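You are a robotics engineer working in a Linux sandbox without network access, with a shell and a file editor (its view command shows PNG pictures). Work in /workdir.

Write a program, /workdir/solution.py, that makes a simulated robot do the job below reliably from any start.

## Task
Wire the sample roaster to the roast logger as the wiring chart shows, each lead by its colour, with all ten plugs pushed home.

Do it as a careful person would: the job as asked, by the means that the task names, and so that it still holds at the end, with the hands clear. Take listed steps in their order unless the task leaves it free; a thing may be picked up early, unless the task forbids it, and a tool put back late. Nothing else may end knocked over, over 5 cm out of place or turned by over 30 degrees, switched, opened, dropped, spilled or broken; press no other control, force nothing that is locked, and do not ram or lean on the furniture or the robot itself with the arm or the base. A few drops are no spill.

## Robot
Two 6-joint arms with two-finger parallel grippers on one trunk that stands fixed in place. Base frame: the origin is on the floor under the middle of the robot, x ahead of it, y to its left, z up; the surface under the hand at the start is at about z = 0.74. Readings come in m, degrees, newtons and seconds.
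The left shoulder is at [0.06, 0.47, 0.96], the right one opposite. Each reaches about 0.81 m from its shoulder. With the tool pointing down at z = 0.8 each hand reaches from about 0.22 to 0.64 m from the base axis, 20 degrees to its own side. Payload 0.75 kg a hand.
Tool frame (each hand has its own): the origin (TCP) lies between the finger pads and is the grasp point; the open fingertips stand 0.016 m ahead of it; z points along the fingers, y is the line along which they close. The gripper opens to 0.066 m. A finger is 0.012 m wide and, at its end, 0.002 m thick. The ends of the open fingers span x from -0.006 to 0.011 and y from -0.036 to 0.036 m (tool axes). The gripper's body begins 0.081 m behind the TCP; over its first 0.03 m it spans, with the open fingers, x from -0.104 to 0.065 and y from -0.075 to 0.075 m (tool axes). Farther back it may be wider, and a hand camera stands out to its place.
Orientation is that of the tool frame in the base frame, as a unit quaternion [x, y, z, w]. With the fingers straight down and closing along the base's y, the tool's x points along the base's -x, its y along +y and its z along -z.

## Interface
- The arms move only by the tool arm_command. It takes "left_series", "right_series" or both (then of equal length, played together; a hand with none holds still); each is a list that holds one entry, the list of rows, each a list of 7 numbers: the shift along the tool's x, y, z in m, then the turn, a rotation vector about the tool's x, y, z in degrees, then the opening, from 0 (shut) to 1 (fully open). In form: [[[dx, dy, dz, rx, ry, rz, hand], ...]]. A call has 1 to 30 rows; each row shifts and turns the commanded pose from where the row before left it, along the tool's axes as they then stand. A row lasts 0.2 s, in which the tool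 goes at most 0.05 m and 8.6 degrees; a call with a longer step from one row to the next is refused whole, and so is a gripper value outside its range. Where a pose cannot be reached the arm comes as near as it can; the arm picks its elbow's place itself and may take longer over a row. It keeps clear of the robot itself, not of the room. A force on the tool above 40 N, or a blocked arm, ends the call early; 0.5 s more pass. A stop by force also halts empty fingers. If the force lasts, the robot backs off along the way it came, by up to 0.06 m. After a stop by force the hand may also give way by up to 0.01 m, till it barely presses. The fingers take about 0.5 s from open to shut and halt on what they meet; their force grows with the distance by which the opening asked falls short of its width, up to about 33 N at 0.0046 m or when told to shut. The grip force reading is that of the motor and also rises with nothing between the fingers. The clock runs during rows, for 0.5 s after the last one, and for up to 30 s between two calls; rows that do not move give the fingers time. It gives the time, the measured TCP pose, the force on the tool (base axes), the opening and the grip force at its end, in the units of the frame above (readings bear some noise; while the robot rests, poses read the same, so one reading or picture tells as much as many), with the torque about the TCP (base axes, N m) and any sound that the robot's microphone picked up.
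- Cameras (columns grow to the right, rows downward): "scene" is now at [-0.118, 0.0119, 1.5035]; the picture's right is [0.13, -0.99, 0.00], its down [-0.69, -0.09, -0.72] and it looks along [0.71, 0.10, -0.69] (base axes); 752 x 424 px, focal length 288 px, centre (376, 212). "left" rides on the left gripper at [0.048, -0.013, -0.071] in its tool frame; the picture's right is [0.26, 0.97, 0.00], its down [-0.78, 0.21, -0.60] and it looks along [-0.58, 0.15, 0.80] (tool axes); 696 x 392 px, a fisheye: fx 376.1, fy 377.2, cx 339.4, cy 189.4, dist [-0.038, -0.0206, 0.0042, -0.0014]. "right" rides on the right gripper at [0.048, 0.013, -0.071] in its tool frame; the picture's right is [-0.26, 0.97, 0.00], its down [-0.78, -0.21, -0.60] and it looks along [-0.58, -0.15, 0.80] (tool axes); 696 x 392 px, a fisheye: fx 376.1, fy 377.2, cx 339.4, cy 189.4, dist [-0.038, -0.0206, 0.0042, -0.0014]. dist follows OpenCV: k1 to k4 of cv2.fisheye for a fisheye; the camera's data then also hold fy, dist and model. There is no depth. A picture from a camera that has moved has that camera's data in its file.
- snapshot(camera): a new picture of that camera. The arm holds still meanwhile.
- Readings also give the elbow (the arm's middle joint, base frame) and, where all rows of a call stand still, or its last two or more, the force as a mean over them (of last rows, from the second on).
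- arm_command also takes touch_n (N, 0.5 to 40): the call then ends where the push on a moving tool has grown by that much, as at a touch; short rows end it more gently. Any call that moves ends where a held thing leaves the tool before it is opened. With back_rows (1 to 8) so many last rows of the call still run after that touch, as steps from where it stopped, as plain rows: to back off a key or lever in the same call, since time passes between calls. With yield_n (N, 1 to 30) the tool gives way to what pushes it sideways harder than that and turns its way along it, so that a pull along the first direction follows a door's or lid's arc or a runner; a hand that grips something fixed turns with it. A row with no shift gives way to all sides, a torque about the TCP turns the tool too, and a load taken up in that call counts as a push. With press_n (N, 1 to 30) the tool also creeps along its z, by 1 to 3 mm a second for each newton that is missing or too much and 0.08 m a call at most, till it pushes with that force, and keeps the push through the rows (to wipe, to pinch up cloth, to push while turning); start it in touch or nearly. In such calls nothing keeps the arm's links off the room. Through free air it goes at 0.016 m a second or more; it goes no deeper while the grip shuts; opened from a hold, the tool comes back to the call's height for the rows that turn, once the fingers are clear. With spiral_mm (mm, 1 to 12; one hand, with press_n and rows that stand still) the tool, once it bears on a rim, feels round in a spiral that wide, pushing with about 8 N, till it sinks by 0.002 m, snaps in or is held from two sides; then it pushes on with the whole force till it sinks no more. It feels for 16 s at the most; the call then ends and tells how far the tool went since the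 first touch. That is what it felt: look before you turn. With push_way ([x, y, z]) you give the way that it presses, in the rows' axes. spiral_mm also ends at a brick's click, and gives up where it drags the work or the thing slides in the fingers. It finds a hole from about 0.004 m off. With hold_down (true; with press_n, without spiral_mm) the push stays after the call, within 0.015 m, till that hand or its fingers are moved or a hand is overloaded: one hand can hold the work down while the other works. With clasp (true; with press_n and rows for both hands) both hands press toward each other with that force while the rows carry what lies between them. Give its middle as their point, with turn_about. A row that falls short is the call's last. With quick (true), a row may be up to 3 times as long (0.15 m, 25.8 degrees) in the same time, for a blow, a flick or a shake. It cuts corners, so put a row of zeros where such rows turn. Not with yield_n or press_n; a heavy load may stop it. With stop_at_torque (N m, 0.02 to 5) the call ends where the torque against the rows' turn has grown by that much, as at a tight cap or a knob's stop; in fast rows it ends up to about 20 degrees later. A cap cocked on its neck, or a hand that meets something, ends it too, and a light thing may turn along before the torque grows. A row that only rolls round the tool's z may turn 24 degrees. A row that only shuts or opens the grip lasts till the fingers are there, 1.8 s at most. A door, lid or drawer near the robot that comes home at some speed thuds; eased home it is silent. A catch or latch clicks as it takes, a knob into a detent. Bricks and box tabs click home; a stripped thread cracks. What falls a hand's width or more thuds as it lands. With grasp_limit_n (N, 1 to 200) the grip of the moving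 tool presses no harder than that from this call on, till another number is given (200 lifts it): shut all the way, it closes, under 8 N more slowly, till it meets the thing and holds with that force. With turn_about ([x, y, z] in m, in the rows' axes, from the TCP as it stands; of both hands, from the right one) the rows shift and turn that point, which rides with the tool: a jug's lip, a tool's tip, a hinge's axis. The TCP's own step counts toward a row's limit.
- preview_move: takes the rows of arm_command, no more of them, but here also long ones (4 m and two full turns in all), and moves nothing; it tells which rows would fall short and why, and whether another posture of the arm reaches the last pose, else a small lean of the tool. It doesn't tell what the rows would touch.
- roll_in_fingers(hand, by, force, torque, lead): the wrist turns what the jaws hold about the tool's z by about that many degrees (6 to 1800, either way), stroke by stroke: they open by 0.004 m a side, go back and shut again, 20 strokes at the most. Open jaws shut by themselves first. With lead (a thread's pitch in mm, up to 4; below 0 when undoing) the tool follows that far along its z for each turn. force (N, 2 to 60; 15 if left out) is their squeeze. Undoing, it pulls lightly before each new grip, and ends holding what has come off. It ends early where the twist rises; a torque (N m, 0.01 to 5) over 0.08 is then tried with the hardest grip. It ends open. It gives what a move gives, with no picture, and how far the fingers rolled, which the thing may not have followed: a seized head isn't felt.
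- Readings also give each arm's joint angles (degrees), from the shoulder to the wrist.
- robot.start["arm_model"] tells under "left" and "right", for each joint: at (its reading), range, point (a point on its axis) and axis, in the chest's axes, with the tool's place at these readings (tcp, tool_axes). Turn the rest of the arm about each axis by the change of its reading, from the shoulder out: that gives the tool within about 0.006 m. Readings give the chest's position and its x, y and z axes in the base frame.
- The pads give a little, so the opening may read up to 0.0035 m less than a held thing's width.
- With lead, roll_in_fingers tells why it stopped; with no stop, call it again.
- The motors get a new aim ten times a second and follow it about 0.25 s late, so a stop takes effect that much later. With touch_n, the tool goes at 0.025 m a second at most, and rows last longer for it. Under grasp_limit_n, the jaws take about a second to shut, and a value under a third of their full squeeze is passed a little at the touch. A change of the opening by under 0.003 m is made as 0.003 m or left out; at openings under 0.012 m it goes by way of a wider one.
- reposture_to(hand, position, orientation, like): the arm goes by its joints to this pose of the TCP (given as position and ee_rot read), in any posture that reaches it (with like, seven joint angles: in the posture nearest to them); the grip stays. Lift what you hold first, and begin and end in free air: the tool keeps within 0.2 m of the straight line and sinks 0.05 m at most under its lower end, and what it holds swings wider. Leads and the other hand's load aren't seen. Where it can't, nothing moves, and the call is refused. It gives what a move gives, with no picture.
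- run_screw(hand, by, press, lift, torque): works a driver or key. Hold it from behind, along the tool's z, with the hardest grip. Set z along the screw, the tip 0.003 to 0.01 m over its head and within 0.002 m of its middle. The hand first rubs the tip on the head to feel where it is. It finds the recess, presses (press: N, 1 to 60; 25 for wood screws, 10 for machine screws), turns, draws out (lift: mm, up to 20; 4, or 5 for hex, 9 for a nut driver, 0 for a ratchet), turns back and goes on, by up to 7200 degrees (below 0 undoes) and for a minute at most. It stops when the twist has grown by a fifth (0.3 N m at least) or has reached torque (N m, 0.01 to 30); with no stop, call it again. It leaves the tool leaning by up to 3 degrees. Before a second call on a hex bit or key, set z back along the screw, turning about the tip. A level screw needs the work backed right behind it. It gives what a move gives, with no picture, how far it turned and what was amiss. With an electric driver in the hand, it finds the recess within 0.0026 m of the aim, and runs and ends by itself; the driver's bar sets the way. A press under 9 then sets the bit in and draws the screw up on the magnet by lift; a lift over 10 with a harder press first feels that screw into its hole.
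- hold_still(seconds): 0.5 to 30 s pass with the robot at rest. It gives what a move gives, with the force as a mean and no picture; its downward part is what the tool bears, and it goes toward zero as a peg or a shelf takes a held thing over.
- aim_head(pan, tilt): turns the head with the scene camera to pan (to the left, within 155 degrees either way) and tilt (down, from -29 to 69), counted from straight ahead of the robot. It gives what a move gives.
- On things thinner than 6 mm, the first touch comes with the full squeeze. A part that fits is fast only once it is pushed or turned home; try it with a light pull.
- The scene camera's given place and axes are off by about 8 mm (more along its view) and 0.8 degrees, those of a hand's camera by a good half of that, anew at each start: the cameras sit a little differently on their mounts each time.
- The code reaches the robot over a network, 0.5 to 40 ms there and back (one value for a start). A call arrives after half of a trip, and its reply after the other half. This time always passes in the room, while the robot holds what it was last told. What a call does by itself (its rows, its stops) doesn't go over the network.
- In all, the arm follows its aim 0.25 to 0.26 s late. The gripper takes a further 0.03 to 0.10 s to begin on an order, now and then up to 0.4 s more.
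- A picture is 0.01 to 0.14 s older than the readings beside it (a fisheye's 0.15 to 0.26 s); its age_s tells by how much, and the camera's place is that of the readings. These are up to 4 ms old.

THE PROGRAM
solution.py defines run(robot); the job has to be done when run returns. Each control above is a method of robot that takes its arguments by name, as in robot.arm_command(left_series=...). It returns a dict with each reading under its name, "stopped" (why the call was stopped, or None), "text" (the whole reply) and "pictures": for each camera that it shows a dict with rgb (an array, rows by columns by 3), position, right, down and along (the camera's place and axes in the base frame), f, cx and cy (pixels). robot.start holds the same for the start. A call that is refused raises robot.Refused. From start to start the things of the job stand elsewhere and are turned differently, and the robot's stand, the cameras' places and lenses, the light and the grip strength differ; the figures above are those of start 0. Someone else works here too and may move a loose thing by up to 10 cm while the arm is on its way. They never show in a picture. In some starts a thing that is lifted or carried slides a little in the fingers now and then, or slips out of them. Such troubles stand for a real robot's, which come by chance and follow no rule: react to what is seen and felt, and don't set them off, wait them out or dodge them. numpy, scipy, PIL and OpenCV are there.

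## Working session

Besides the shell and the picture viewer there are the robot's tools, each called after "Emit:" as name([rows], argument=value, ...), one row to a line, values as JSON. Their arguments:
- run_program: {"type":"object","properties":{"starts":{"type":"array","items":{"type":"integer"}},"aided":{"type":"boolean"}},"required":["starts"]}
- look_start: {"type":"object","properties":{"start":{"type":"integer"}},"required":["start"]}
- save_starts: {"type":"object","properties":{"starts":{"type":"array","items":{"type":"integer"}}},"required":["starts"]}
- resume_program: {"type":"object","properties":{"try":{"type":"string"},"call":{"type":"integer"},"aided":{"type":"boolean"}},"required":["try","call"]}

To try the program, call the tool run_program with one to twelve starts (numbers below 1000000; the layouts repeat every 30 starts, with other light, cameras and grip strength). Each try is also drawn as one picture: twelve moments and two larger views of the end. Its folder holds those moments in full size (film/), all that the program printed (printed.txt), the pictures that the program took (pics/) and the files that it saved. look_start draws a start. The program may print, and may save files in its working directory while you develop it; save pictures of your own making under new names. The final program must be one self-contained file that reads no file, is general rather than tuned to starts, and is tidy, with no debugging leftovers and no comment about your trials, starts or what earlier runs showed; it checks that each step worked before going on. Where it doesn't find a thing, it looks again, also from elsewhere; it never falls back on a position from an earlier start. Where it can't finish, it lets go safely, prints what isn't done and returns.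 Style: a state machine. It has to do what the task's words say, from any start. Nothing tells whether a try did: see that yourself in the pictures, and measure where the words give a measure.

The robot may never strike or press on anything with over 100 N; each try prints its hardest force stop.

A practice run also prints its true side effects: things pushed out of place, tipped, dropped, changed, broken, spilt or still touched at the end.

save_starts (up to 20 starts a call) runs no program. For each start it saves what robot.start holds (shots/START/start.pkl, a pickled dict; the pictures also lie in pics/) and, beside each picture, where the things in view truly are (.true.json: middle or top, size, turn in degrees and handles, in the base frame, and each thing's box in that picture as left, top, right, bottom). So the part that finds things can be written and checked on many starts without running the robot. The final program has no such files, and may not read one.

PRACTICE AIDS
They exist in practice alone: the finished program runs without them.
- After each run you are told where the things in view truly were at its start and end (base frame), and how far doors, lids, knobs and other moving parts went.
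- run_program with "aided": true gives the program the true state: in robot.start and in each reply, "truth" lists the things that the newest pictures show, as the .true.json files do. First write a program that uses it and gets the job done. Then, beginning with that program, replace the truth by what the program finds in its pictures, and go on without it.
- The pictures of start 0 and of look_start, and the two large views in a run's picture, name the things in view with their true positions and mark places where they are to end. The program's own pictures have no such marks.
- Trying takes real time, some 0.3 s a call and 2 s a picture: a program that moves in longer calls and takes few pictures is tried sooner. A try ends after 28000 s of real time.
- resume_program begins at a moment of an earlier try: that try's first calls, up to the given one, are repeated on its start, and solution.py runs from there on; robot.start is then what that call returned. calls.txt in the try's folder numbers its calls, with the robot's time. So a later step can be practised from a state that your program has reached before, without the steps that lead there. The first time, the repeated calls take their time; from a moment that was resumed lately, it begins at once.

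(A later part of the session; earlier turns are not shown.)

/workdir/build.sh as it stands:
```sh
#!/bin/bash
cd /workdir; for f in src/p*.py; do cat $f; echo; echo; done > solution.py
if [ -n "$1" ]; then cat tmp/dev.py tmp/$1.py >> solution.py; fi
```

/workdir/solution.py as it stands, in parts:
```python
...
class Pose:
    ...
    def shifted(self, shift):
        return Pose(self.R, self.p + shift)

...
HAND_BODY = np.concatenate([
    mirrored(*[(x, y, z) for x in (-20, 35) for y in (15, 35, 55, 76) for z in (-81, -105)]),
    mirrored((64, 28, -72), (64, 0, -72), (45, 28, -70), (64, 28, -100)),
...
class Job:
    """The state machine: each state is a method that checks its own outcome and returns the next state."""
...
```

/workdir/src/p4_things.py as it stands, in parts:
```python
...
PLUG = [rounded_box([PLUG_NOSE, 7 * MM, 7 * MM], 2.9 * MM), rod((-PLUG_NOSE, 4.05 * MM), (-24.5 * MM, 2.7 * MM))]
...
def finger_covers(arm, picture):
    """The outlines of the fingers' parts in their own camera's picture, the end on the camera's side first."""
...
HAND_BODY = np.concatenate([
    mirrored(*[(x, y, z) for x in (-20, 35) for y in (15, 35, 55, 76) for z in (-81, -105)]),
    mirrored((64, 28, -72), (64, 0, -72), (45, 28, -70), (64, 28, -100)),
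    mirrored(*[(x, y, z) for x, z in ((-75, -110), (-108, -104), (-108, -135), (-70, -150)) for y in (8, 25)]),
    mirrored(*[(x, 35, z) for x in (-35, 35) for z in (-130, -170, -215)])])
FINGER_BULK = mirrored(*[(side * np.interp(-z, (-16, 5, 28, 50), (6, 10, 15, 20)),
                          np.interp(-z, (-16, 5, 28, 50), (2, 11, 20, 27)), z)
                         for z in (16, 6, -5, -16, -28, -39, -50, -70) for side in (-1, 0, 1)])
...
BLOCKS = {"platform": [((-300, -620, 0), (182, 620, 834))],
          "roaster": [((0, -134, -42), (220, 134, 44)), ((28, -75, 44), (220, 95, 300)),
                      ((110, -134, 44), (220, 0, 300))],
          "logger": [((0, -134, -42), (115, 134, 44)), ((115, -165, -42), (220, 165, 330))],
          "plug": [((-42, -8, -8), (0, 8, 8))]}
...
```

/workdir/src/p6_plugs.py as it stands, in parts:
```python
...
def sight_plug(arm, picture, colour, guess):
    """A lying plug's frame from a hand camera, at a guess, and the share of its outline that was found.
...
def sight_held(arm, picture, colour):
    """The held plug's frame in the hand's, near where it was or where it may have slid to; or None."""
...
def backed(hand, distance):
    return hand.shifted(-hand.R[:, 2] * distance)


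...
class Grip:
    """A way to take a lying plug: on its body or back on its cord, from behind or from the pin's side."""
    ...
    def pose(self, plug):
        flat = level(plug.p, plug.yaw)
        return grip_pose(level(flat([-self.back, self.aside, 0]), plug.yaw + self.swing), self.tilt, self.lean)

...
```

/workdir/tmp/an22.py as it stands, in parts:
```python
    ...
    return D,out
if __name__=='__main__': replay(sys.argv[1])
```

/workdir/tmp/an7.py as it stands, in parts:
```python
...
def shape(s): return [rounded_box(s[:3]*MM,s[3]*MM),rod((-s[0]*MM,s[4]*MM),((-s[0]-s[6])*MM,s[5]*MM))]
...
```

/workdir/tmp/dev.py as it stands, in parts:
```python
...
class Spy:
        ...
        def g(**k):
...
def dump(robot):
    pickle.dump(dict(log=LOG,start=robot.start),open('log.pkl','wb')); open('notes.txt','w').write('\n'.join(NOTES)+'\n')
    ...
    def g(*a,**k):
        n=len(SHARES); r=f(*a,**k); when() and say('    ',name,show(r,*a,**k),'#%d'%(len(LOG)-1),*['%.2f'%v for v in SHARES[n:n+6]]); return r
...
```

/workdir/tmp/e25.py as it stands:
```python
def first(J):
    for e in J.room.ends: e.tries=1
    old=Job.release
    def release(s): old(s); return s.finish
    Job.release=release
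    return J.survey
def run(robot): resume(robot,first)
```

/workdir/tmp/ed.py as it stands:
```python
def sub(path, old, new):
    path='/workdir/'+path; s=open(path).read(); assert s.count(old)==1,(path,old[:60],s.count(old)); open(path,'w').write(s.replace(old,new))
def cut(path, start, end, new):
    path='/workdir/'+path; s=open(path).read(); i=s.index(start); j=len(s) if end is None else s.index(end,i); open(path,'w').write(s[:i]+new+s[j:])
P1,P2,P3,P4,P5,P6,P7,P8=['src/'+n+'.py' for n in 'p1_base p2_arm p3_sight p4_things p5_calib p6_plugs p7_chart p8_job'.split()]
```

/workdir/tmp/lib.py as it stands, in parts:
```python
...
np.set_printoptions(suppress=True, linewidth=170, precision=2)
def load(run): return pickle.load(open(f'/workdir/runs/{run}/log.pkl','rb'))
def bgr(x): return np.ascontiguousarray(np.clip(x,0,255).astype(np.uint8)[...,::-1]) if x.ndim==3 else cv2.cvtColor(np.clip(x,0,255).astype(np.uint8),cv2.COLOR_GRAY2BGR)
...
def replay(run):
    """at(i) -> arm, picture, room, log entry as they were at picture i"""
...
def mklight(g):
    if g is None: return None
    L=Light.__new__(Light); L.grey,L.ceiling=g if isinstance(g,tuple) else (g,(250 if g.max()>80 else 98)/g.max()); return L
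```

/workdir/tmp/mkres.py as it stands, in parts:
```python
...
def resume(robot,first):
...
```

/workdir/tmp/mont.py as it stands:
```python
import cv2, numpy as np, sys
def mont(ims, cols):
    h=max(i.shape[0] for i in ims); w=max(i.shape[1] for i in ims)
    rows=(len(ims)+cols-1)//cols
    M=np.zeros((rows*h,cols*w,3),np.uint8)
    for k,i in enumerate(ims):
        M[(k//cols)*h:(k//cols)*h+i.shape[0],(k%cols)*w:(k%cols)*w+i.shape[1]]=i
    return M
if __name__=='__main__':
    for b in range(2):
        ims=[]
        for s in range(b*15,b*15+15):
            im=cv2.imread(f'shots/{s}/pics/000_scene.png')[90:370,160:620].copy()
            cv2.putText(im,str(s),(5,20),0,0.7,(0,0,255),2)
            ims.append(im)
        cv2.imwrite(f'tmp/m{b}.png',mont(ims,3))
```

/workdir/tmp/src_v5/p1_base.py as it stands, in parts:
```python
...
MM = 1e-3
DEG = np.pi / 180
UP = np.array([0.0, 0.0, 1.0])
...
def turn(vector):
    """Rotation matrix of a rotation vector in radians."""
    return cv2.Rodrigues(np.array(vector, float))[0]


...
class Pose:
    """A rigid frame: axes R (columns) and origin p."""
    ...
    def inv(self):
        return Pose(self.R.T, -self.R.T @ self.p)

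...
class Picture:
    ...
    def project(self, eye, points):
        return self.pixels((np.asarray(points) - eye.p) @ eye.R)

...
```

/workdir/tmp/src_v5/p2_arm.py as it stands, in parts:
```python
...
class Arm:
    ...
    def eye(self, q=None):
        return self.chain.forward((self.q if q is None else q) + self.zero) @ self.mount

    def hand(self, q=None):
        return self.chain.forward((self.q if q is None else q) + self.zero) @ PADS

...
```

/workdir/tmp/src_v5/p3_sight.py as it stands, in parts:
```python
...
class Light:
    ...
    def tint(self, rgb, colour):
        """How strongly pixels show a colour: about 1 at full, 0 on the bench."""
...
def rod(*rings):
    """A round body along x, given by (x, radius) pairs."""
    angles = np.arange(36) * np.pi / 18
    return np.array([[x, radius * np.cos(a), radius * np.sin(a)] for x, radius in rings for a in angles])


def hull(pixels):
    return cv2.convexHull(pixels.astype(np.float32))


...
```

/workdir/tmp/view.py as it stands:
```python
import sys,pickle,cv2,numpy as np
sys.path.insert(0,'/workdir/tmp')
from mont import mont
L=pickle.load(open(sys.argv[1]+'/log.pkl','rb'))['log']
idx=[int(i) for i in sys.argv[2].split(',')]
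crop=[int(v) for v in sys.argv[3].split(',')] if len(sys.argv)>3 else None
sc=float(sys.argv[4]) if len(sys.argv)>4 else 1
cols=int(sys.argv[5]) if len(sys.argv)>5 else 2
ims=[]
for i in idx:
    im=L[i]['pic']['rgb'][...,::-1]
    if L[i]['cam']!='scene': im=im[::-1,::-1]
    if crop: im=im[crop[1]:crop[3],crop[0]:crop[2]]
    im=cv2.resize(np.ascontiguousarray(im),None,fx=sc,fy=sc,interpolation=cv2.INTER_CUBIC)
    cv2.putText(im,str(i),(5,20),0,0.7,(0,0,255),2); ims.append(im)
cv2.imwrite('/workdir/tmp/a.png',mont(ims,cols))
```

```bash
cd /workdir && head -30 runs/042_start108/notes.txt | cut -c1-200; python3 tmp/view.py runs/042_start108 1,2,4,5 0,0,696,392 1 2
```

```text
0 survey 
    -> the white plug for socket 3 of the roaster [526.  341.2 747. ] [ 0.  0. 80.]
2 locate the white plug for socket 3 of the roaster
     seek_plug [516.1 327.9 746.7] [ 0.1  2.2 82. ] #1 1.00
    grip left False 32 -18 0.02 0.0 0.0 0
4 grasp the white plug for socket 3 of the roaster
     sight_plug [516.  328.5 746.3] [-1.1  2.5 82.5] #2 0.99
     creep 9: (-6.8 0.1 -0.5) (-6.3 -0.9 -0.6) (-4.9 -2.4 -0.3) #2
      TEXT 17 ['stopped in row 3 (left hand): the held thing left the tool; the commanded pose is now the measured one']
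  TROUBLE the fingers shut on nothing w0.0000 #2
17 recover the white plug for socket 3 of the roaster
20 survey the white plug for socket 3 of the roaster
    -> the white plug for socket 3 of the roaster [532.  339.2 747. ] [ 0.  0. 75.]
22 locate the white plug for socket 3 of the roaster
     seek_plug [522.  328.3 746.7] [-0.4  1.6 80.7] #4 1.00
    grip left True 20 -18 0.012 0.027 0.0 0
24 grasp the white plug for socket 3 of the roaster
     sight_plug [521.4 327.9 746.5] [ 0.1  2.8 80.5] #5 1.00
     creep 13: (-11.3 -0.3 -0.6) (-9.2 -0.4 0.1) (-7.1 -0.1 0.7) (-3.7 2.0 0.2) (-1.7 1.6 0.2) (0.4 0.9 0.1) (1.7 0.4 -0.0) (3.8 0.6 0.6) (4.1 -0.0 0.3) (4.2 -0.1 0.2) #5
     close_on 0.0050 [-24.2   1.8  16.5] [-162.1  -20.1  179.7] #5
     sight_plug None #6 0.10 0.03 0.02
43 set_down the white plug for socket 3 of the roaster
     choose_spot [420.  331.2 747. ] [  0.   0. -20.] #6
     creep 9: (-2.6 -0.2 0.1) (-0.1 -0.7 0.1) (-0.5 -0.5 0.9) #6
58 survey the white plug for socket 3 of the roaster
    -> the white plug for socket 3 of the roaster [434.  355.2 747. ] [ 0.  0. 15.]
60 locate the white plug for socket 3 of the roaster
     seek_plug [424.8 341.  746.7] [ 1.   1.8 14.3] #8 1.00
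    grip left False 32 0 0.025 0.0 0.0 0
62 grasp the white plug for socket 3 of the roaster
```

View /workdir/tmp/a.png

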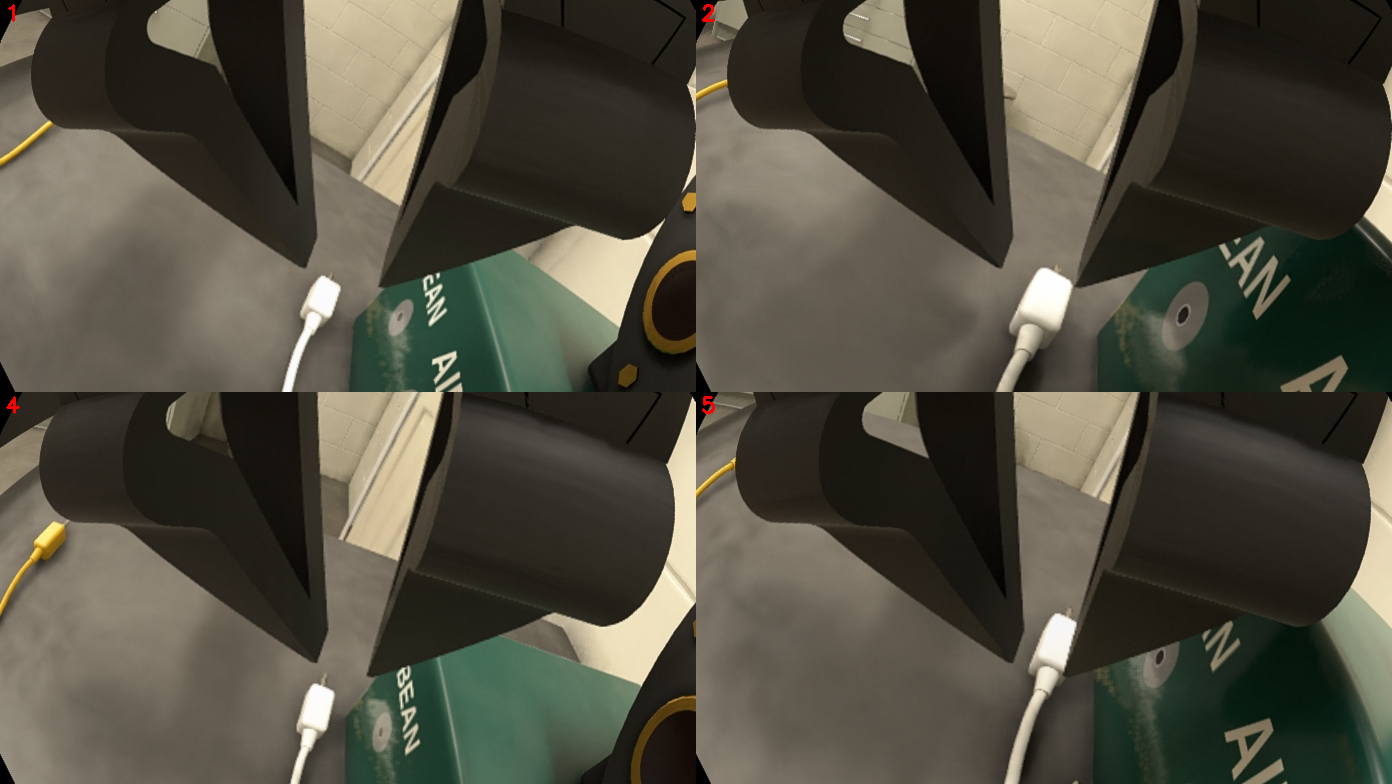

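```bash
cd /workdir && cat > tmp/t1.py <<'E'
from lib import *
for run,i,lean,dev in (('040_start108',36,-18,'roaster'),('036_start86',59,18,'logger')):
    D,at,E=replay(run); a,p,room,l=at(i)
    plug=l['guess']; hand=backed(Grip(32*DEG,lean*DEG,0.02).pose(plug),0.006)
    f=room.frames[dev]; print(run,f.inv()(plug.p)*1000)
    fingers = FINGER_BULK + np.sign(FINGER_BULK) * [0, 0.01, 0]
    P=np.concatenate([HAND_BODY,fingers]); local=f.inv()(hand(P))
    for low,high in np.array(BLOCKS[dev])*MM:
        o=np.maximum(low-local,local-high); g=np.linalg.norm(np.maximum(o,0),axis=1)+np.minimum(o.max(1),0)
        for k in np.argsort(g)[:4]: print('  ',P[k]*1000,local[k]*1000,'%.1f'%(g[k]*1000))
    # device's top edge in the hand's frame
    edge=hand.inv()(f(np.array([[0,y,0.044] for y in np.arange(-0.134,0.135,0.01)])))*1000
    print(edge[np.argsort(np.abs(edge[:,0]))[:9]])
E
cd tmp && python3 t1.py
```

```text
040_start108 [-24.4 127.2 -36.6]
   [ 35. -55. -81.] [-5.6 42.1 44.6] 5.7
   [ 35. -76. -81.] [14.1 39.1 51.1] 7.1
   [ 15. -30. -28.] [-11.8  88.6   4.2] 11.8
   [ 17.5 -33.5 -39. ] [-12.2  80.6  12.9] 12.2
   [ 35. -76. -81.] [14.1 39.1 51.1] 13.9
   [-20. -76. -81.] [12.3 86.5 78.8] 15.7
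   [  35.  -76. -105.] [ 6.  27.5 70.4] 22.0
   [ -20.  -76. -105.] [ 4.1 74.9 98.1] 23.9
   [ 35. -76. -81.] [14.1 39.1 51.1] 103.6
   [  35.  -76. -105.] [ 6.  27.5 70.4] 107.6
   [ 35. -55. -81.] [-5.6 42.1 44.6] 123.1
   [  35.  -55. -105.] [-13.8  30.5  63.9] 127.5
[[ -2.4 -53.8 -57.4]
 [  6.2 -55.2 -62.2]
 [-11.  -52.4 -52.5]
 [ 14.8 -56.7 -67.1]
 [-19.7 -50.9 -47.7]
 [ 23.5 -58.1 -71.9]
 [-28.3 -49.5 -42.9]
 [ 32.1 -59.6 -76.7]
 [-36.9 -48.  -38. ]]
036_start86 [ -28.5 -124.7  -35.7]
   [ 35.  55. -81.] [  6.1 -44.7  45.4] 1.4
   [ 20.  37. -50.] [ -6.5 -73.4  22.4] 6.5
   [ 17.5  33.5 -39. ] [ -7.6 -81.3  13.7] 7.6
   [ 35.  76. -81.] [ 26.  -45.5  51.9] 7.9
   [ 35.  76. -81.] [ 26.  -45.5  51.9] 89.0
   [  35.   76. -105.] [ 20.2 -32.5  71.3] 94.8
   [-20.  76. -81.] [ 15.3 -91.8  79.6] 99.7
   [ -20.   76. -105.] [  9.5 -78.8  99. ] 105.5
[[  1.5  50.2 -60.1]
 [ -6.9  50.6 -54.7]
 [  9.9  49.8 -65.5]
 [-15.3  50.9 -49.3]
 [ 18.3  49.5 -70.9]
 [-23.7  51.3 -43.9]
 [ 26.7  49.1 -76.3]
 [-32.2  51.7 -38.5]
 [ 35.1  48.7 -81.7]]
```

```bash
cd /workdir/tmp && cat > ed58.py <<'E'
from ed import *
sub(P4,'for y in (15, 35, 55, 76)','for y in range(16, 77, 10)')
E
python3 ed58.py; cd ..; ./build.sh full; python3 tmp/mkres.py 040_start108 166 >> solution.py; cat tmp/e25.py >> solution.py
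```

```text
(no output)
```

Emit:
resume_program(try="040_start108", call=166)

```text
start 108: the program ran to its end; ended at 329 s after 62 calls; force stops 0; side effects: none; picture: runs/043_start108/film.png
truly, at the start (base frame, m): yellow lead middle [0.315, 0.081, 0.743]; yellow plug middle [0.315, 0.384, 0.747], turned 0.0 degrees; yellow plug middle [0.315, -0.222, 0.747], turned 0.0 degrees; green lead middle [0.521, -0.058, 0.743]; green plug middle [0.527, 0.244, 0.747], turned -3.0 degrees; green plug middle [0.539, -0.36, 0.747], turned 12.0 degrees; white lead middle [0.473, 0.026, 0.743]; white plug middle [0.513, 0.326, 0.747], turned -8.0 degrees; white plug middle [0.434, -0.275, 0.747], turned -7.0 degrees; blue lead middle [0.253, -0.042, 0.743]; blue plug middle [0.253, 0.259, 0.747], turned 0.0 degrees; blue plug middle [0.254, -0.343, 0.747], turned 0.0 degrees; red lead middle [0.391, -0.098, 0.743]; red plug middle [0.387, 0.202, 0.747], turned 1.0 degrees; red plug middle [0.394, -0.399, 0.747], turned 1.0 degrees
truly, at the end (base frame, m): yellow lead middle [0.315, 0.081, 0.743]; yellow plug middle [0.315, 0.384, 0.747], turned 0.0 degrees; yellow plug middle [0.315, -0.222, 0.747], turned 0.0 degrees; green lead middle [0.521, -0.058, 0.743]; green plug middle [0.527, 0.244, 0.747], turned -3.0 degrees; green plug middle [0.539, -0.36, 0.747], turned 12.0 degrees; white lead middle [0.415, 0.014, 0.752]; white plug middle [0.524, 0.195, 0.785], turned -89.0 degrees; white plug middle [0.439, -0.253, 0.747], turned -22.0 degrees; blue lead middle [0.333, -0.05, 0.752]; blue plug middle [0.522, 0.145, 0.785], turned -90.0 degrees; blue plug middle [0.254, -0.332, 0.747], turned -2.0 degrees; red lead middle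 [0.391, -0.11, 0.75]; red plug middle [0.522, 0.095, 0.785], turned -90.0 degrees; red plug middle [0.394, -0.4, 0.747], turned 1.0 degrees; new ring burr middle [0.376, -0.55, 0.751], turned -90.0 degrees
Not done: the yellow plug for socket 1 of the roaster, the yellow plug for socket 2 of the logger, the green plug for socket 2 of the roaster, the green plug for socket 3 of the logger, the white plug for socket 3 of the roaster, the white plug for socket 1 of the logger, the blue plug for socket 5 of the logger, the red plug for socket 4 of the logger.
{'pecks': 1, 'snaps': 2, 'relays': 0, 'troubles': 0, 'again': 0}
```

```bash
cd /workdir && head -30 runs/043_start108/notes.txt | cut -c1-200
```

```text
0 survey 
    -> the white plug for socket 3 of the roaster [526.  341.2 747. ] [ 0.  0. 80.]
2 locate the white plug for socket 3 of the roaster
     seek_plug [515.8 328.2 746.6] [-0.3  2.  82.2] #1 1.00 0.47 0.77 0.71
    grip left False 26 -18 0.02 0.0 0.0 0
4 grasp the white plug for socket 3 of the roaster
     sight_plug [516.2 328.8 746.2] [-0.4  2.4 82.6] #2 0.99
     creep 10: (-3.7 -0.1 0.0) (-0.7 0.4 0.4) (0.9 1.0 -0.2) #2
     close_on 0.0130 [ 2.2 -0.4 11.9] [-161.5  -25.9 -179.7] #2
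     sight_held None #3 0.55 0.53 0.48 0.23 0.58 0.56
20 carry the white plug for socket 3 of the roaster
     sight_held [ 0.4  0.3 11. ] [179.5 -24.5 179.1] #4 0.76 0.78 0.74 0.33 0.81 0.77
23 line_up the white plug for socket 3 of the roaster
     creep 12: (-17.5 -1.5 -0.2) (-14.8 0.5 0.2) (-13.4 -0.8 -0.3) #4
     sight_held [ 0.8  0.3 10.7] [-179.5  -22.4  179.6] #5 0.94
     sight_front [541.7 201.3 782.4] #5 1.00
38 insert the white plug for socket 3 of the roaster
     creep 15: (-4.6 0.4 -0.4) (-3.2 -0.4 -0.5) (-1.7 -0.3 0.2) (0.2 -0.2 0.6) (2.0 -0.1 -0.6) (2.9 0.0 -0.2) (3.2 0.0 -0.3) (4.3 -0.1 -0.6) (5.0 -0.3 -0.7) (7.6 -0.2 -0.3) #5
      TEXT 57 ['heard: snap']
     press 5: (8.5 -0.2 -0.5 10N) (9.4 -0.3 -0.5 20N) (10.5 0.1 -0.4 22N) (14.4 -0.1 -0.5 18N) (14.7 0.0 -0.6 25N) q [ 18.  38. 106. 103.  33. -63.] #5
58 release the white plug for socket 3 of the roaster
61 finish the white plug for socket 3 of the roaster
```

```bash
cd /workdir && cat > tmp/e26.py <<'E'
def first(J):
    for e in J.room.ends: e.tries=1
    old=Job.loose_plug; done=set()
    fake={('red','roaster'):None,('blue','roaster'):[0.07,0.07,0],('white','roaster'):[-0.03,-0.095,0],('green','roaster'):None,('yellow','roaster'):[0.1,0,0],
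          ('white','logger'):None,('yellow','logger'):[0.0,0.1,0],('green','logger'):None,('red','logger'):[-0.1,0,0],('blue','logger'):None}
    def loose(s,e):
        p=old(s,e); k=(e.colour,e.device)
        if k in done: return p
        done.add(k); return None if fake[k] is None else p.shifted(fake[k])
    Job.loose_plug=loose
    return J.survey
def run(robot): resume(robot,first)
E
./build.sh full; python3 tmp/mkres.py 040_start109 45 >> solution.py; cat tmp/e26.py >> solution.py
```

```text
(no output)
```

Emit:
resume_program(try="040_start109", call=45)

```text
start 109: the program ran to its end; ended at 2488 s after 2125 calls; force stops 3, the hardest at 40 N; side effects: none; picture: runs/044_start109/film.png
truly, at the start (base frame, m): yellow lead middle [0.308, 0.01, 0.743]; yellow plug middle [0.315, 0.313, 0.747], turned -1.0 degrees; yellow plug middle [0.301, -0.293, 0.747], turned -1.0 degrees; green lead middle [0.462, 0.107, 0.743]; green plug middle [0.433, 0.409, 0.747], turned 6.0 degrees; green plug middle [0.492, -0.194, 0.747], turned 6.0 degrees; white lead middle [0.419, -0.093, 0.743]; white plug middle [0.361, 0.205, 0.747], turned 12.0 degrees; white plug middle [0.481, -0.389, 0.747], turned 19.0 degrees; blue lead middle [0.249, 0.027, 0.743]; blue plug middle [0.258, 0.328, 0.747], turned -2.0 degrees; blue plug middle [0.239, -0.273, 0.747], turned -2.0 degrees; red lead middle [0.446, -0.018, 0.743]; red plug middle [0.417, 0.282, 0.747], turned 5.0 degrees; red plug middle [0.476, -0.317, 0.747], turned 7.0 degrees
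truly, at the end (base frame, m): yellow lead middle [0.393, 0.115, 0.759]; yellow plug middle [0.524, 0.295, 0.785], turned -90.0 degrees; yellow plug middle [0.524, -0.065, 0.785], turned 90.0 degrees; green lead middle [0.406, 0.093, 0.756]; green plug middle [0.524, 0.245, 0.785], turned -90.0 degrees; white lead middle [0.403, 0.031, 0.759]; white plug middle [0.524, 0.195, 0.785], turned -90.0 degrees; white plug middle [0.524, -0.015, 0.785], turned 91.0 degrees; blue lead middle [0.435, -0.097, 0.776]; blue plug middle [0.281, -0.005, 0.753], turned 140.0 degrees; blue plug middle [0.522, -0.215, 0.785], turned -90.0 degrees; red lead middle [0.385, -0.039, 0.756]; red plug middle [0.522, 0.095, 0.785], turned -90.0 degrees; red plug middle [0.522, -0.165, 0.785], turned 90.0 degrees; new ring burr middle [0.376, -0.55, 0.751], turned -90.0 degrees; new cone burr middle [0.376, -0.63, 0.751], turned -90.0 degrees
locate: the white plug for socket 1 of the logger is not where it seemed to be
grasp: something is in the way of the fingers
locate: the blue plug for socket 4 of the roaster is not where it seemed to be
grasp: the blue plug for socket 4 of the roaster has moved
grasp: the blue plug for socket 4 of the roaster has moved
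grasp: the blue plug for socket 4 of the roaster has moved
grasp: the blue plug for socket 4 of the roaster has moved
grasp: the blue plug for socket 4 of the roaster has moved
Not done: the blue plug for socket 4 of the roaster.
{'pecks': 47, 'snaps': np.int64(9), 'relays': 6, 'troubles': 8, 'again': 0}
```

```bash
cd /workdir && grep -v "creep\|sight_held\|sight_front\|press\|TEXT.*snap\|line_up\|release\|carry\|check\|sight_seated" runs/044_start109/notes.txt | cut -c1-130 | head -150
```

```text
0 survey 
2 search the red plug for socket 5 of the roaster
     seek_plug None #1 0.20 0.22 0.33 0.31 0.24 0.22
     seek_plug None #2 0.12 0.12 0.11 0.11 0.08 0.08
     seek_plug [427.5 287.9 746.7] [-1.1 -0.  96.8] #3 1.00 0.98 0.59 0.59 0.65 0.68
8 locate the red plug for socket 5 of the roaster
     seek_plug [428.4 286.3 746.5] [ 2.4  1.9 98.3] #4 1.00 0.98 0.28 0.28 0.09 0.09
    grip left False 32 0 0.025 0.0 0.0 0
10 grasp the red plug for socket 5 of the roaster
     sight_plug [428.5 286.7 746.2] [ 1.4  2.4 98. ] #5 0.96 0.96
     close_on 0.0129 [1.6 0.2 9.6] [179.8 -32.2 179.9] #5
41 insert the red plug for socket 5 of the roaster
65 survey the red plug for socket 5 of the roaster
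    -> the blue plug for socket 4 of the roaster [338.  404.6 747. ] [ 0.  0. 85.]
67 locate the blue plug for socket 4 of the roaster
     seek_plug [270.5 330.3 746.7] [ -1.2  -1.  -89. ] #11 0.88 0.86 0.88 0.86
    grip left False 32 0 0.025 0.0 0.0 0
69 grasp the blue plug for socket 4 of the roaster
     sight_plug [270.1 331.1 746.1] [ -0.8   0.7 -90.3] #12 0.92 0.94
     close_on 0.0129 [ 0.8 -1.4 10. ] [179.7 -31.9 179.8] #12
106 insert the blue plug for socket 4 of the roaster
119 draw_back the blue plug for socket 4 of the roaster
138 insert the blue plug for socket 4 of the roaster
      TEXT 156 ['stopped in row 2 (left hand): the force on the tool passed its limit at 40 N (the readings are from after the ']
156 draw_back the blue plug for socket 4 of the roaster
174 insert the blue plug for socket 4 of the roaster
192 draw_back the blue plug for socket 4 of the roaster
209 insert the blue plug for socket 4 of the roaster
      TEXT 228 ['stopped in row 2 (left hand): the force on the tool passed its limit at 40 N (the readings are from after the ']
228 draw_back the blue plug for socket 4 of the roaster
245 insert the blue plug for socket 4 of the roaster
262 draw_back the blue plug for socket 4 of the roaster
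280 insert the blue plug for socket 4 of the roaster
294 draw_back the blue plug for socket 4 of the roaster
311 insert the blue plug for socket 4 of the roaster
330 draw_back the blue plug for socket 4 of the roaster
347 insert the blue plug for socket 4 of the roaster
365 draw_back the blue plug for socket 4 of the roaster
382 insert the blue plug for socket 4 of the roaster
397 draw_back the blue plug for socket 4 of the roaster
415 insert the blue plug for socket 4 of the roaster
429 draw_back the blue plug for socket 4 of the roaster
446 insert the blue plug for socket 4 of the roaster
460 draw_back the blue plug for socket 4 of the roaster
476 insert the blue plug for socket 4 of the roaster
493 draw_back the blue plug for socket 4 of the roaster
510 insert the blue plug for socket 4 of the roaster
525 draw_back the blue plug for socket 4 of the roaster
542 insert the blue plug for socket 4 of the roaster
557 draw_back the blue plug for socket 4 of the roaster
574 insert the blue plug for socket 4 of the roaster
590 draw_back the blue plug for socket 4 of the roaster
606 insert the blue plug for socket 4 of the roaster
622 draw_back the blue plug for socket 4 of the roaster
639 insert the blue plug for socket 4 of the roaster
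652 draw_back the blue plug for socket 4 of the roaster
669 insert the blue plug for socket 4 of the roaster
685 draw_back the blue plug for socket 4 of the roaster
702 insert the blue plug for socket 4 of the roaster
717 draw_back the blue plug for socket 4 of the roaster
720 set_down the blue plug for socket 4 of the roaster
     choose_spot [380.  273.7 747. ] [ 0.  0. 50.] #52
736 survey the blue plug for socket 4 of the roaster
    -> the blue plug for socket 4 of the roaster [394.  278.7 747. ] [   0.    0. -145.]
738 locate the blue plug for socket 4 of the roaster
     seek_plug [394.8 278.7 746.6] [  -0.9    0.7 -138.9] #54 0.94 0.94 0.38 0.43 0.30 0.44
    grip left False 32 0 0.025 0.0 0.0 0
740 grasp the blue plug for socket 4 of the roaster
     sight_plug [394.1 278.8 745.8] [  -1.4    0.9 -138.7] #55 0.91 0.93
     close_on 0.0184 [-0.7 -0.9 12.7] [ 179.8  -32.2 -179.7] #55
753 set_down the blue plug for socket 4 of the roaster
     choose_spot [380.  333.7 747. ] [ 0.  0. 25.] #56
768 survey the blue plug for socket 4 of the roaster
    -> the blue plug for socket 4 of the roaster [360.  342.7 747. ] [  0.   0. 145.]
770 locate the blue plug for socket 4 of the roaster
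     seek_plug [369.8 336.  746.8] [ -1.3  -0.1 147.2] #58 0.73 0.64 0.62 0.56 0.50 0.53
    grip left False 32 6 0.025 0.0 0.0 0
772 grasp the blue plug for socket 4 of the roaster
     sight_plug [370.5 335.3 746.4] [  1.6   1.4 149.7] #59 0.75 0.74 0.67 0.66 0.40 0.40
     close_on 0.0129 [ 1.3  0.5 11.2] [ 173.7  -32.8 -179.2] #59
800 insert the blue plug for socket 4 of the roaster
817 draw_back the blue plug for socket 4 of the roaster
834 insert the blue plug for socket 4 of the roaster
849 draw_back the blue plug for socket 4 of the roaster
866 insert the blue plug for socket 4 of the roaster
885 draw_back the blue plug for socket 4 of the roaster
903 insert the blue plug for socket 4 of the roaster
916 draw_back the blue plug for socket 4 of the roaster
933 insert the blue plug for socket 4 of the roaster
      TEXT 951 ['stopped in row 2 (left hand): the force on the tool passed its limit at 40 N (the readings are from after the ']
951 draw_back the blue plug for socket 4 of the roaster
969 insert the blue plug for socket 4 of the roaster
990 draw_back the blue plug for socket 4 of the roaster
1007 insert the blue plug for socket 4 of the roaster
1028 draw_back the blue plug for socket 4 of the roaster
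1046 insert the blue plug for socket 4 of the roaster
1061 draw_back the blue plug for socket 4 of the roaster
1078 insert the blue plug for socket 4 of the roaster
1092 draw_back the blue plug for socket 4 of the roaster
1110 insert the blue plug for socket 4 of the roaster
1123 draw_back the blue plug for socket 4 of the roaster
1140 insert the blue plug for socket 4 of the roaster
1153 draw_back the blue plug for socket 4 of the roaster
1171 insert the blue plug for socket 4 of the roaster
1183 draw_back the blue plug for socket 4 of the roaster
1200 insert the blue plug for socket 4 of the roaster
1220 draw_back the blue plug for socket 4 of the roaster
1237 insert the blue plug for socket 4 of the roaster
1252 draw_back the blue plug for socket 4 of the roaster
1270 insert the blue plug for socket 4 of the roaster
1284 draw_back the blue plug for socket 4 of the roaster
1301 insert the blue plug for socket 4 of the roaster
1316 draw_back the blue plug for socket 4 of the roaster
1333 insert the blue plug for socket 4 of the roaster
1347 draw_back the blue plug for socket 4 of the roaster
1364 insert the blue plug for socket 4 of the roaster
1378 draw_back the blue plug for socket 4 of the roaster
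1396 insert the blue plug for socket 4 of the roaster
1408 draw_back the blue plug for socket 4 of the roaster
1411 set_down the blue plug for socket 4 of the roaster
     choose_spot [380.  273.7 747. ] [ 0.  0. 50.] #99
1427 survey the blue plug for socket 4 of the roaster
    -> the blue plug for socket 4 of the roaster [394.  274.6 747. ] [   0.    0. -130.]
1429 locate the blue plug for socket 4 of the roaster
     seek_plug [383.9 264.2 746.5] [  -0.5    0.4 -130.8] #101 0.79 0.80 0.49 0.49 0.29 0.22
    grip left False 32 0 0.025 0.0 0.0 0
1431 grasp the blue plug for socket 4 of the roaster
     sight_plug [385.2 269.3 747.5] [   1.8    0.1 -131.3] #102 0.75 0.77 0.79 0.77 0.66 0.70
     close_on 0.0129 [0.8 0.3 8.8] [-179.9  -32.3 -179.7] #102
1444 set_down the blue plug for socket 4 of the roaster
     choose_spot [380.  333.7 747. ] [ 0.  0. 25.] #103
1462 survey the blue plug for socket 4 of the roaster
    -> the white plug for socket 3 of the roaster [340.  109.6 747. ] [  0.   0. 100.]
1464 locate the white plug for socket 3 of the roaster
     seek_plug [373.8 208.  746.8] [  0.5   1.2 100.4] #105 1.00 0.36 0.42 0.43 0.36 0.41
    grip left False 32 0 0.025 0.0 0.0 0
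1466 grasp the white plug for socket 3 of the roaster
     sight_plug [375.1 206.5 746.2] [ -0.1   1.3 102.8] #106 1.00
     close_on 0.0129 [1.5 0.8 7.8] [ 179.7  -32.1 -179.7] #106
1499 insert the white plug for socket 3 of the roaster
1525 survey the white plug for socket 3 of the roaster
1527 search the green plug for socket 2 of the roaster
     seek_plug None #112 0.19 0.16 0.07 0.13 0.33 0.32
     seek_plug None #113 0.00 0.00 0.12 0.12 0.12 0.12
     seek_plug [440.1 411.7 746.8] [-0.5  1.  96.3] #114 1.00 0.98 0.17 0.21 0.26 0.28
1533 locate the green plug for socket 2 of the roaster
     seek_plug [442.4 411.6 746.7] [ 1.5  1.3 98.2] #115 1.00 1.00 0.41 0.41 0.35 0.35
    grip left False 32 0 0.025 0.0 0.0 0
1535 grasp the green plug for socket 2 of the roaster
     sight_plug [442.2 411.9 746.3] [ 1.2  1.7 97.5] #116 1.00 1.00
```

```bash
cd /workdir && python3 tmp/view.py runs/044_start109 11,12,13,15,54,58 0,0,696,392 1 2; grep -n "" runs/044_start109/notes.txt | sed -n 30,56p | cut -c1-200
```

```text
30:67 locate the blue plug for socket 4 of the roaster
31:     seek_plug [270.5 330.3 746.7] [ -1.2  -1.  -89. ] #11 0.88 0.86 0.88 0.86
32:    grip left False 32 0 0.025 0.0 0.0 0
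33:69 grasp the blue plug for socket 4 of the roaster
34:     sight_plug [270.1 331.1 746.1] [ -0.8   0.7 -90.3] #12 0.92 0.94
35:     creep 9: (-3.7 0.3 -0.7) (-1.2 0.2 -0.1) (0.8 1.2 0.3) #12
36:     close_on 0.0129 [ 0.8 -1.4 10. ] [179.7 -31.9 179.8] #12
37:     sight_held [0.3 0.6 9. ] [-179.5  -32.8 -179.5] #13 0.89
38:85 carry the blue plug for socket 4 of the roaster
39:     sight_held [0.4 0.7 8.8] [-179.5  -33.8 -179.4] #14 0.91
40:88 line_up the blue plug for socket 4 of the roaster
41:     creep 15: (-15.9 -0.6 -0.1) (-15.2 -1.4 -1.1) (-14.3 -1.4 -1.0) #14
42:     sight_held [0.9 0.5 8.1] [-179.6  -33.7 -179.5] #15 0.94
43:     sight_front [548.7 203.5 782.2] #15 0.89
44:106 insert the blue plug for socket 4 of the roaster
45:     creep 10: (-13.9 -1.3 0.1) (-12.3 0.7 0.0) (-8.4 3.2 0.4) (-6.0 2.9 0.5) (-4.3 2.3 0.2) (-2.8 1.6 -0.7) (-0.6 1.6 -1.0) (-0.2 1.3 -0.5) (-0.1 0.4 -1.5) (-0.2 0.2 -1.6) #15
46:     press 3: (-0.3 -0.1 -2.0 30N) (-0.2 -0.5 -2.1 29N) (-0.2 -0.7 -2.2 28N) q [ 42.  41.  87. -40.  37.  77.] #15
47:119 draw_back the blue plug for socket 4 of the roaster
48:     sight_held [0.7 0.4 8.1] [ 179.6  -33.5 -178.9] #16 0.87
49:122 line_up the blue plug for socket 4 of the roaster
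50:     creep 13: (-19.3 0.6 -0.5) (-16.5 -1.0 -0.1) (-14.7 -0.9 0.8) #16
51:     sight_held [1.  0.5 7.8] [ 180.   -33.4 -179.7] #17 0.88
52:     sight_front [548.7 203.5 782.5] #17 0.93
53:138 insert the blue plug for socket 4 of the roaster
54:     creep 14: (-8.0 -0.1 0.1) (-7.7 -0.4 -0.4) (-6.2 -0.3 -1.2) (-5.8 -1.2 -1.6) (-5.3 -1.2 -1.4) (-5.0 -0.9 -1.2) (-4.4 -0.5 -1.4) (-4.4 -0.4 -1.4) (-3.5 -1.0 -0.5) (-3.0 -0.6 -0.4) #17
55:      TEXT 156 ['stopped in row 2 (left hand): the force on the tool passed its limit at 40 N (the readings are from after the ']
56:     press 4: (-0.3 0.0 0.7 20N) (1.5 -0.8 0.7 25N) (2.0 -1.1 0.5 38N) (1.8 -0.2 0.6 7N) q [ 42.  41.  87. -39.  37.  75.] #17
```

View /workdir/tmp/a.png

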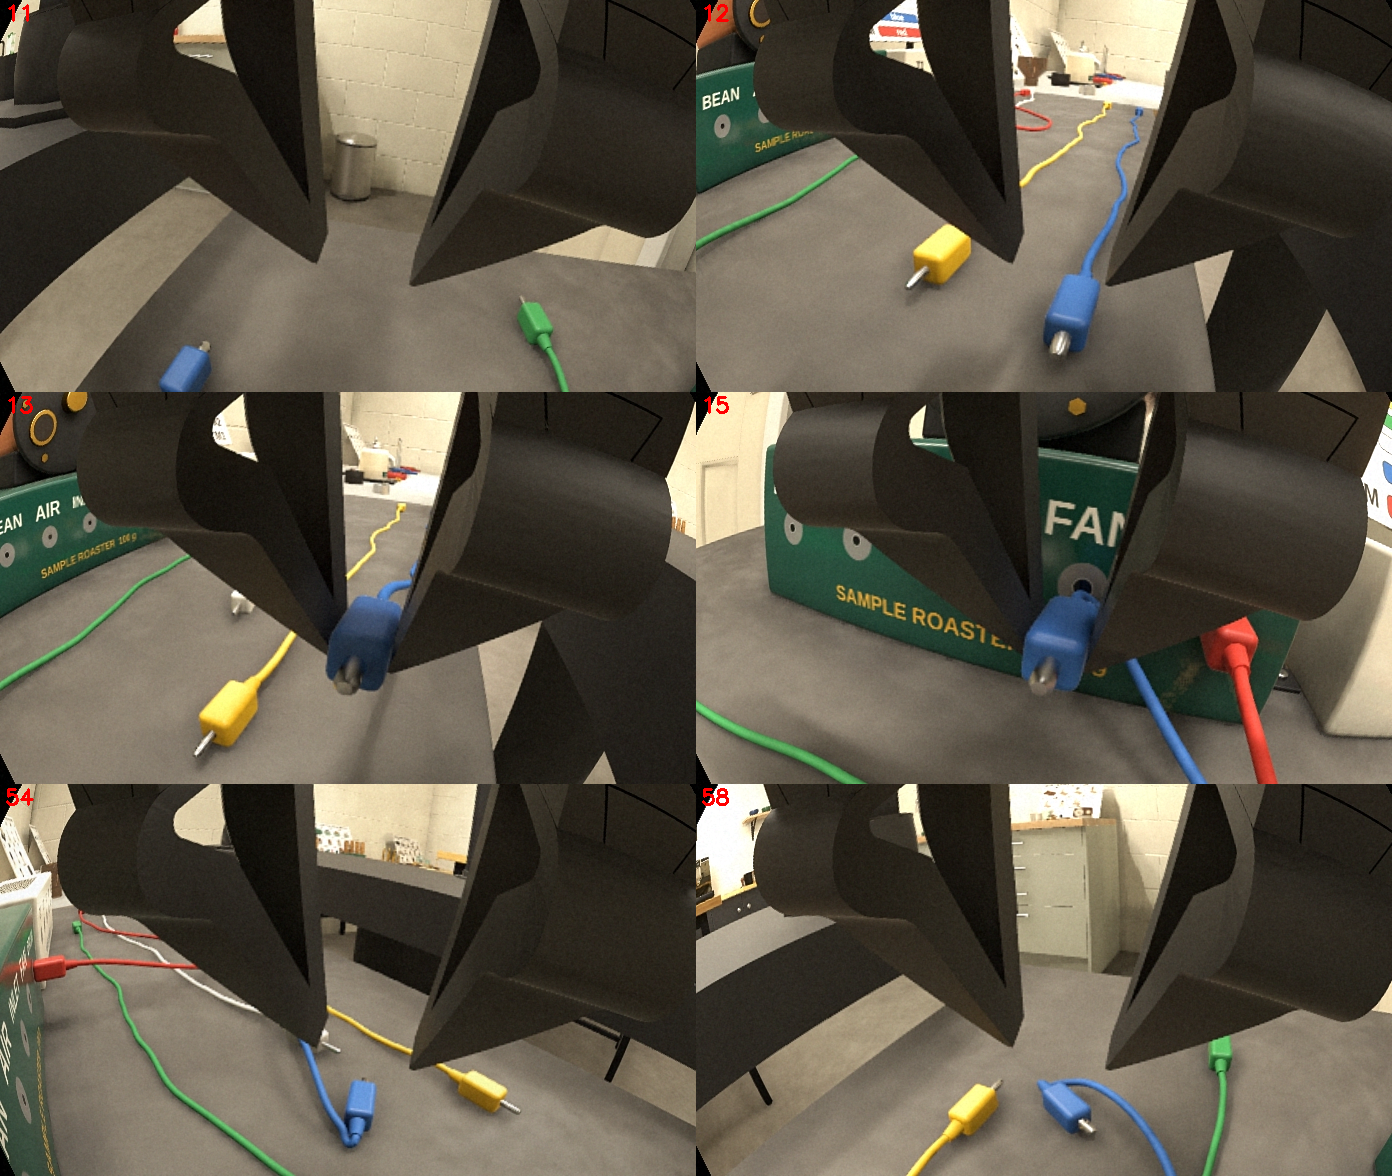

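```bash
cd /workdir && cat > tmp/t2.py <<'E'
from lib import *
import multiprocessing as mp
def area(picture, eye, body, hidden, covers):
    mask = np.zeros(picture.rgb.shape[:2], np.uint8)
    for k, polygon in enumerate([hull(picture.project(eye, part)) for part in [body, *hidden]] + covers):
        cv2.fillConvexPoly(mask, np.round(polygon).astype(np.int32), int(k == 0))
    return mask>0
def boot(picture,eye,light,colour,plug,covers,v):
    b=[PLUG[1],rod((-14*MM,3.6*MM),(-28*MM,2.2*MM))][v]
    m=area(picture,eye,plug(b),[plug(PLUG[0]*1.08)],covers)
    t=np.clip(2.5*light.tint(picture.rgb[m],colour),0,1)
    return (t.sum()+0.5*15)/(m.sum()+15), m.sum()
FLIP=Pose(turn(UP*np.pi))
def job(run):
    out=[]
    try: D,at,E=replay(run)
    except Exception as e: return out
    L=D['log']
    for i,l in enumerate(L[:-1]):
        if l['cam']=='scene' or l['state'] not in('locate','grasp','carry','line_up','draw_back'): continue
        a,p,room,l=at(i); colour=l['end'][0]; nxt=L[i+1]
        if l['held'] is not None:
            if not (abs(a.width-0.013)<0.0016): continue
            a.light=mklight(l['grey']); plug=sight_held(a,p,colour); eye=a.eye_in_hand; kind='held'; covers=finger_covers(a,p)[:1]
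        else:
            if l['state']=='locate':
                if nxt['cam']!=l['cam'] or nxt['state']!='grasp': continue
                a.light=mklight(nxt['grey']); guess=Pose(*nxt['plug'])
            else: guess=l['guess']
            plug=sight_plug(a,p,colour,guess)[0]; eye=a.eye(); kind=l['state']; covers=finger_covers(a,p)
        if plug is None: continue
        out.append((run,i,kind,colour,*[x for v in (0,1) for q in (plug,plug@FLIP) for x in boot(p,eye,a.light,colour,q,covers,v)]))
    return out
if __name__=='__main__':
    runs=[os.path.basename(r) for g in ('035*','036*','040*','044*') for r in sorted(glob.glob('/workdir/runs/'+g))]
    with mp.Pool(os.cpu_count()) as P: R=sum(P.map(job,runs,1),[])
    pickle.dump(R,open('/workdir/tmp/boot.pkl','wb')); print(len(R))
E
cd tmp && nproc && time OMP_NUM_THREADS=1 OPENBLAS_NUM_THREADS=1 python3 t2.py && python3 - <<'E'
import pickle,numpy as np
R=pickle.load(open('/workdir/tmp/boot.pkl','rb'))
for v in (0,1):
  print('variant',v)
  for kind in ('locate','grasp','held'):
    for white in (False,True):
        S=[r for r in R if r[2]==kind and (r[3]=='white')==white and not (r[0].startswith('044') and r[3]=='blue')]
        a=np.array([r[4+4*v:8+4*v] for r in S],float)
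        print(kind,white,len(S),'right',np.percentile(a[:,0],[0,1,5,50]).round(2),'flip',np.percentile(a[:,2],[50,95,99,100]).round(2),'diff',np.percentile(a[:,0]-a[:,2],[0,1,5,50]).round(2))
print([(r[1],r[2],round(r[4],2),round(r[6],2)) for r in R if r[0].startswith('044') and r[3]=='blue'])
E
```

```text
2
1395
variant 0
locate False 229 right [0.3  0.48 0.84 0.91] flip [0.17 0.24 0.29 0.5 ] diff [0.09 0.27 0.59 0.73]
locate True 63 right [0.64 0.64 0.66 0.82] flip [0.21 0.36 0.45 0.5 ] diff [0.24 0.27 0.36 0.6 ]
grasp False 229 right [0.08 0.45 0.85 0.95] flip [0.15 0.5  0.5  0.5 ] diff [0.07 0.21 0.43 0.79]
grasp True 63 right [0.09 0.12 0.38 0.79] flip [0.32 0.6  0.81 0.86] diff [-0.13 -0.1   0.01  0.39]
held False 636 right [0.5  0.64 0.84 0.96] flip [0.39 0.5  0.5  0.52] diff [0.   0.22 0.38 0.55]
held True 175 right [0.01 0.01 0.02 0.67] flip [0.44 0.61 0.73 0.8 ] diff [-0.49 -0.48 -0.43  0.21]
variant 1
locate False 229 right [0.33 0.47 0.83 0.92] flip [0.12 0.16 0.19 0.31] diff [0.18 0.41 0.69 0.79]
locate True 63 right [0.64 0.64 0.67 0.83] flip [0.16 0.26 0.38 0.47] diff [0.35 0.39 0.47 0.66]
grasp False 229 right [0.06 0.56 0.84 0.93] flip [0.09 0.31 0.5  0.5 ] diff [0.05 0.3  0.47 0.83]
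grasp True 63 right [0.11 0.17 0.43 0.78] flip [0.19 0.56 0.82 0.91] diff [-0.07 -0.05  0.06  0.44]
held False 636 right [0.61 0.71 0.82 0.91] flip [0.17 0.47 0.54 0.64] diff [0.17 0.28 0.41 0.74]
held True 175 right [0.01 0.01 0.01 0.66] flip [0.18 0.78 0.87 0.9 ] diff [-0.48 -0.47 -0.27  0.32]
[]
real	1m11.876s
user	2m8.087s
sys	0m8.297s
```

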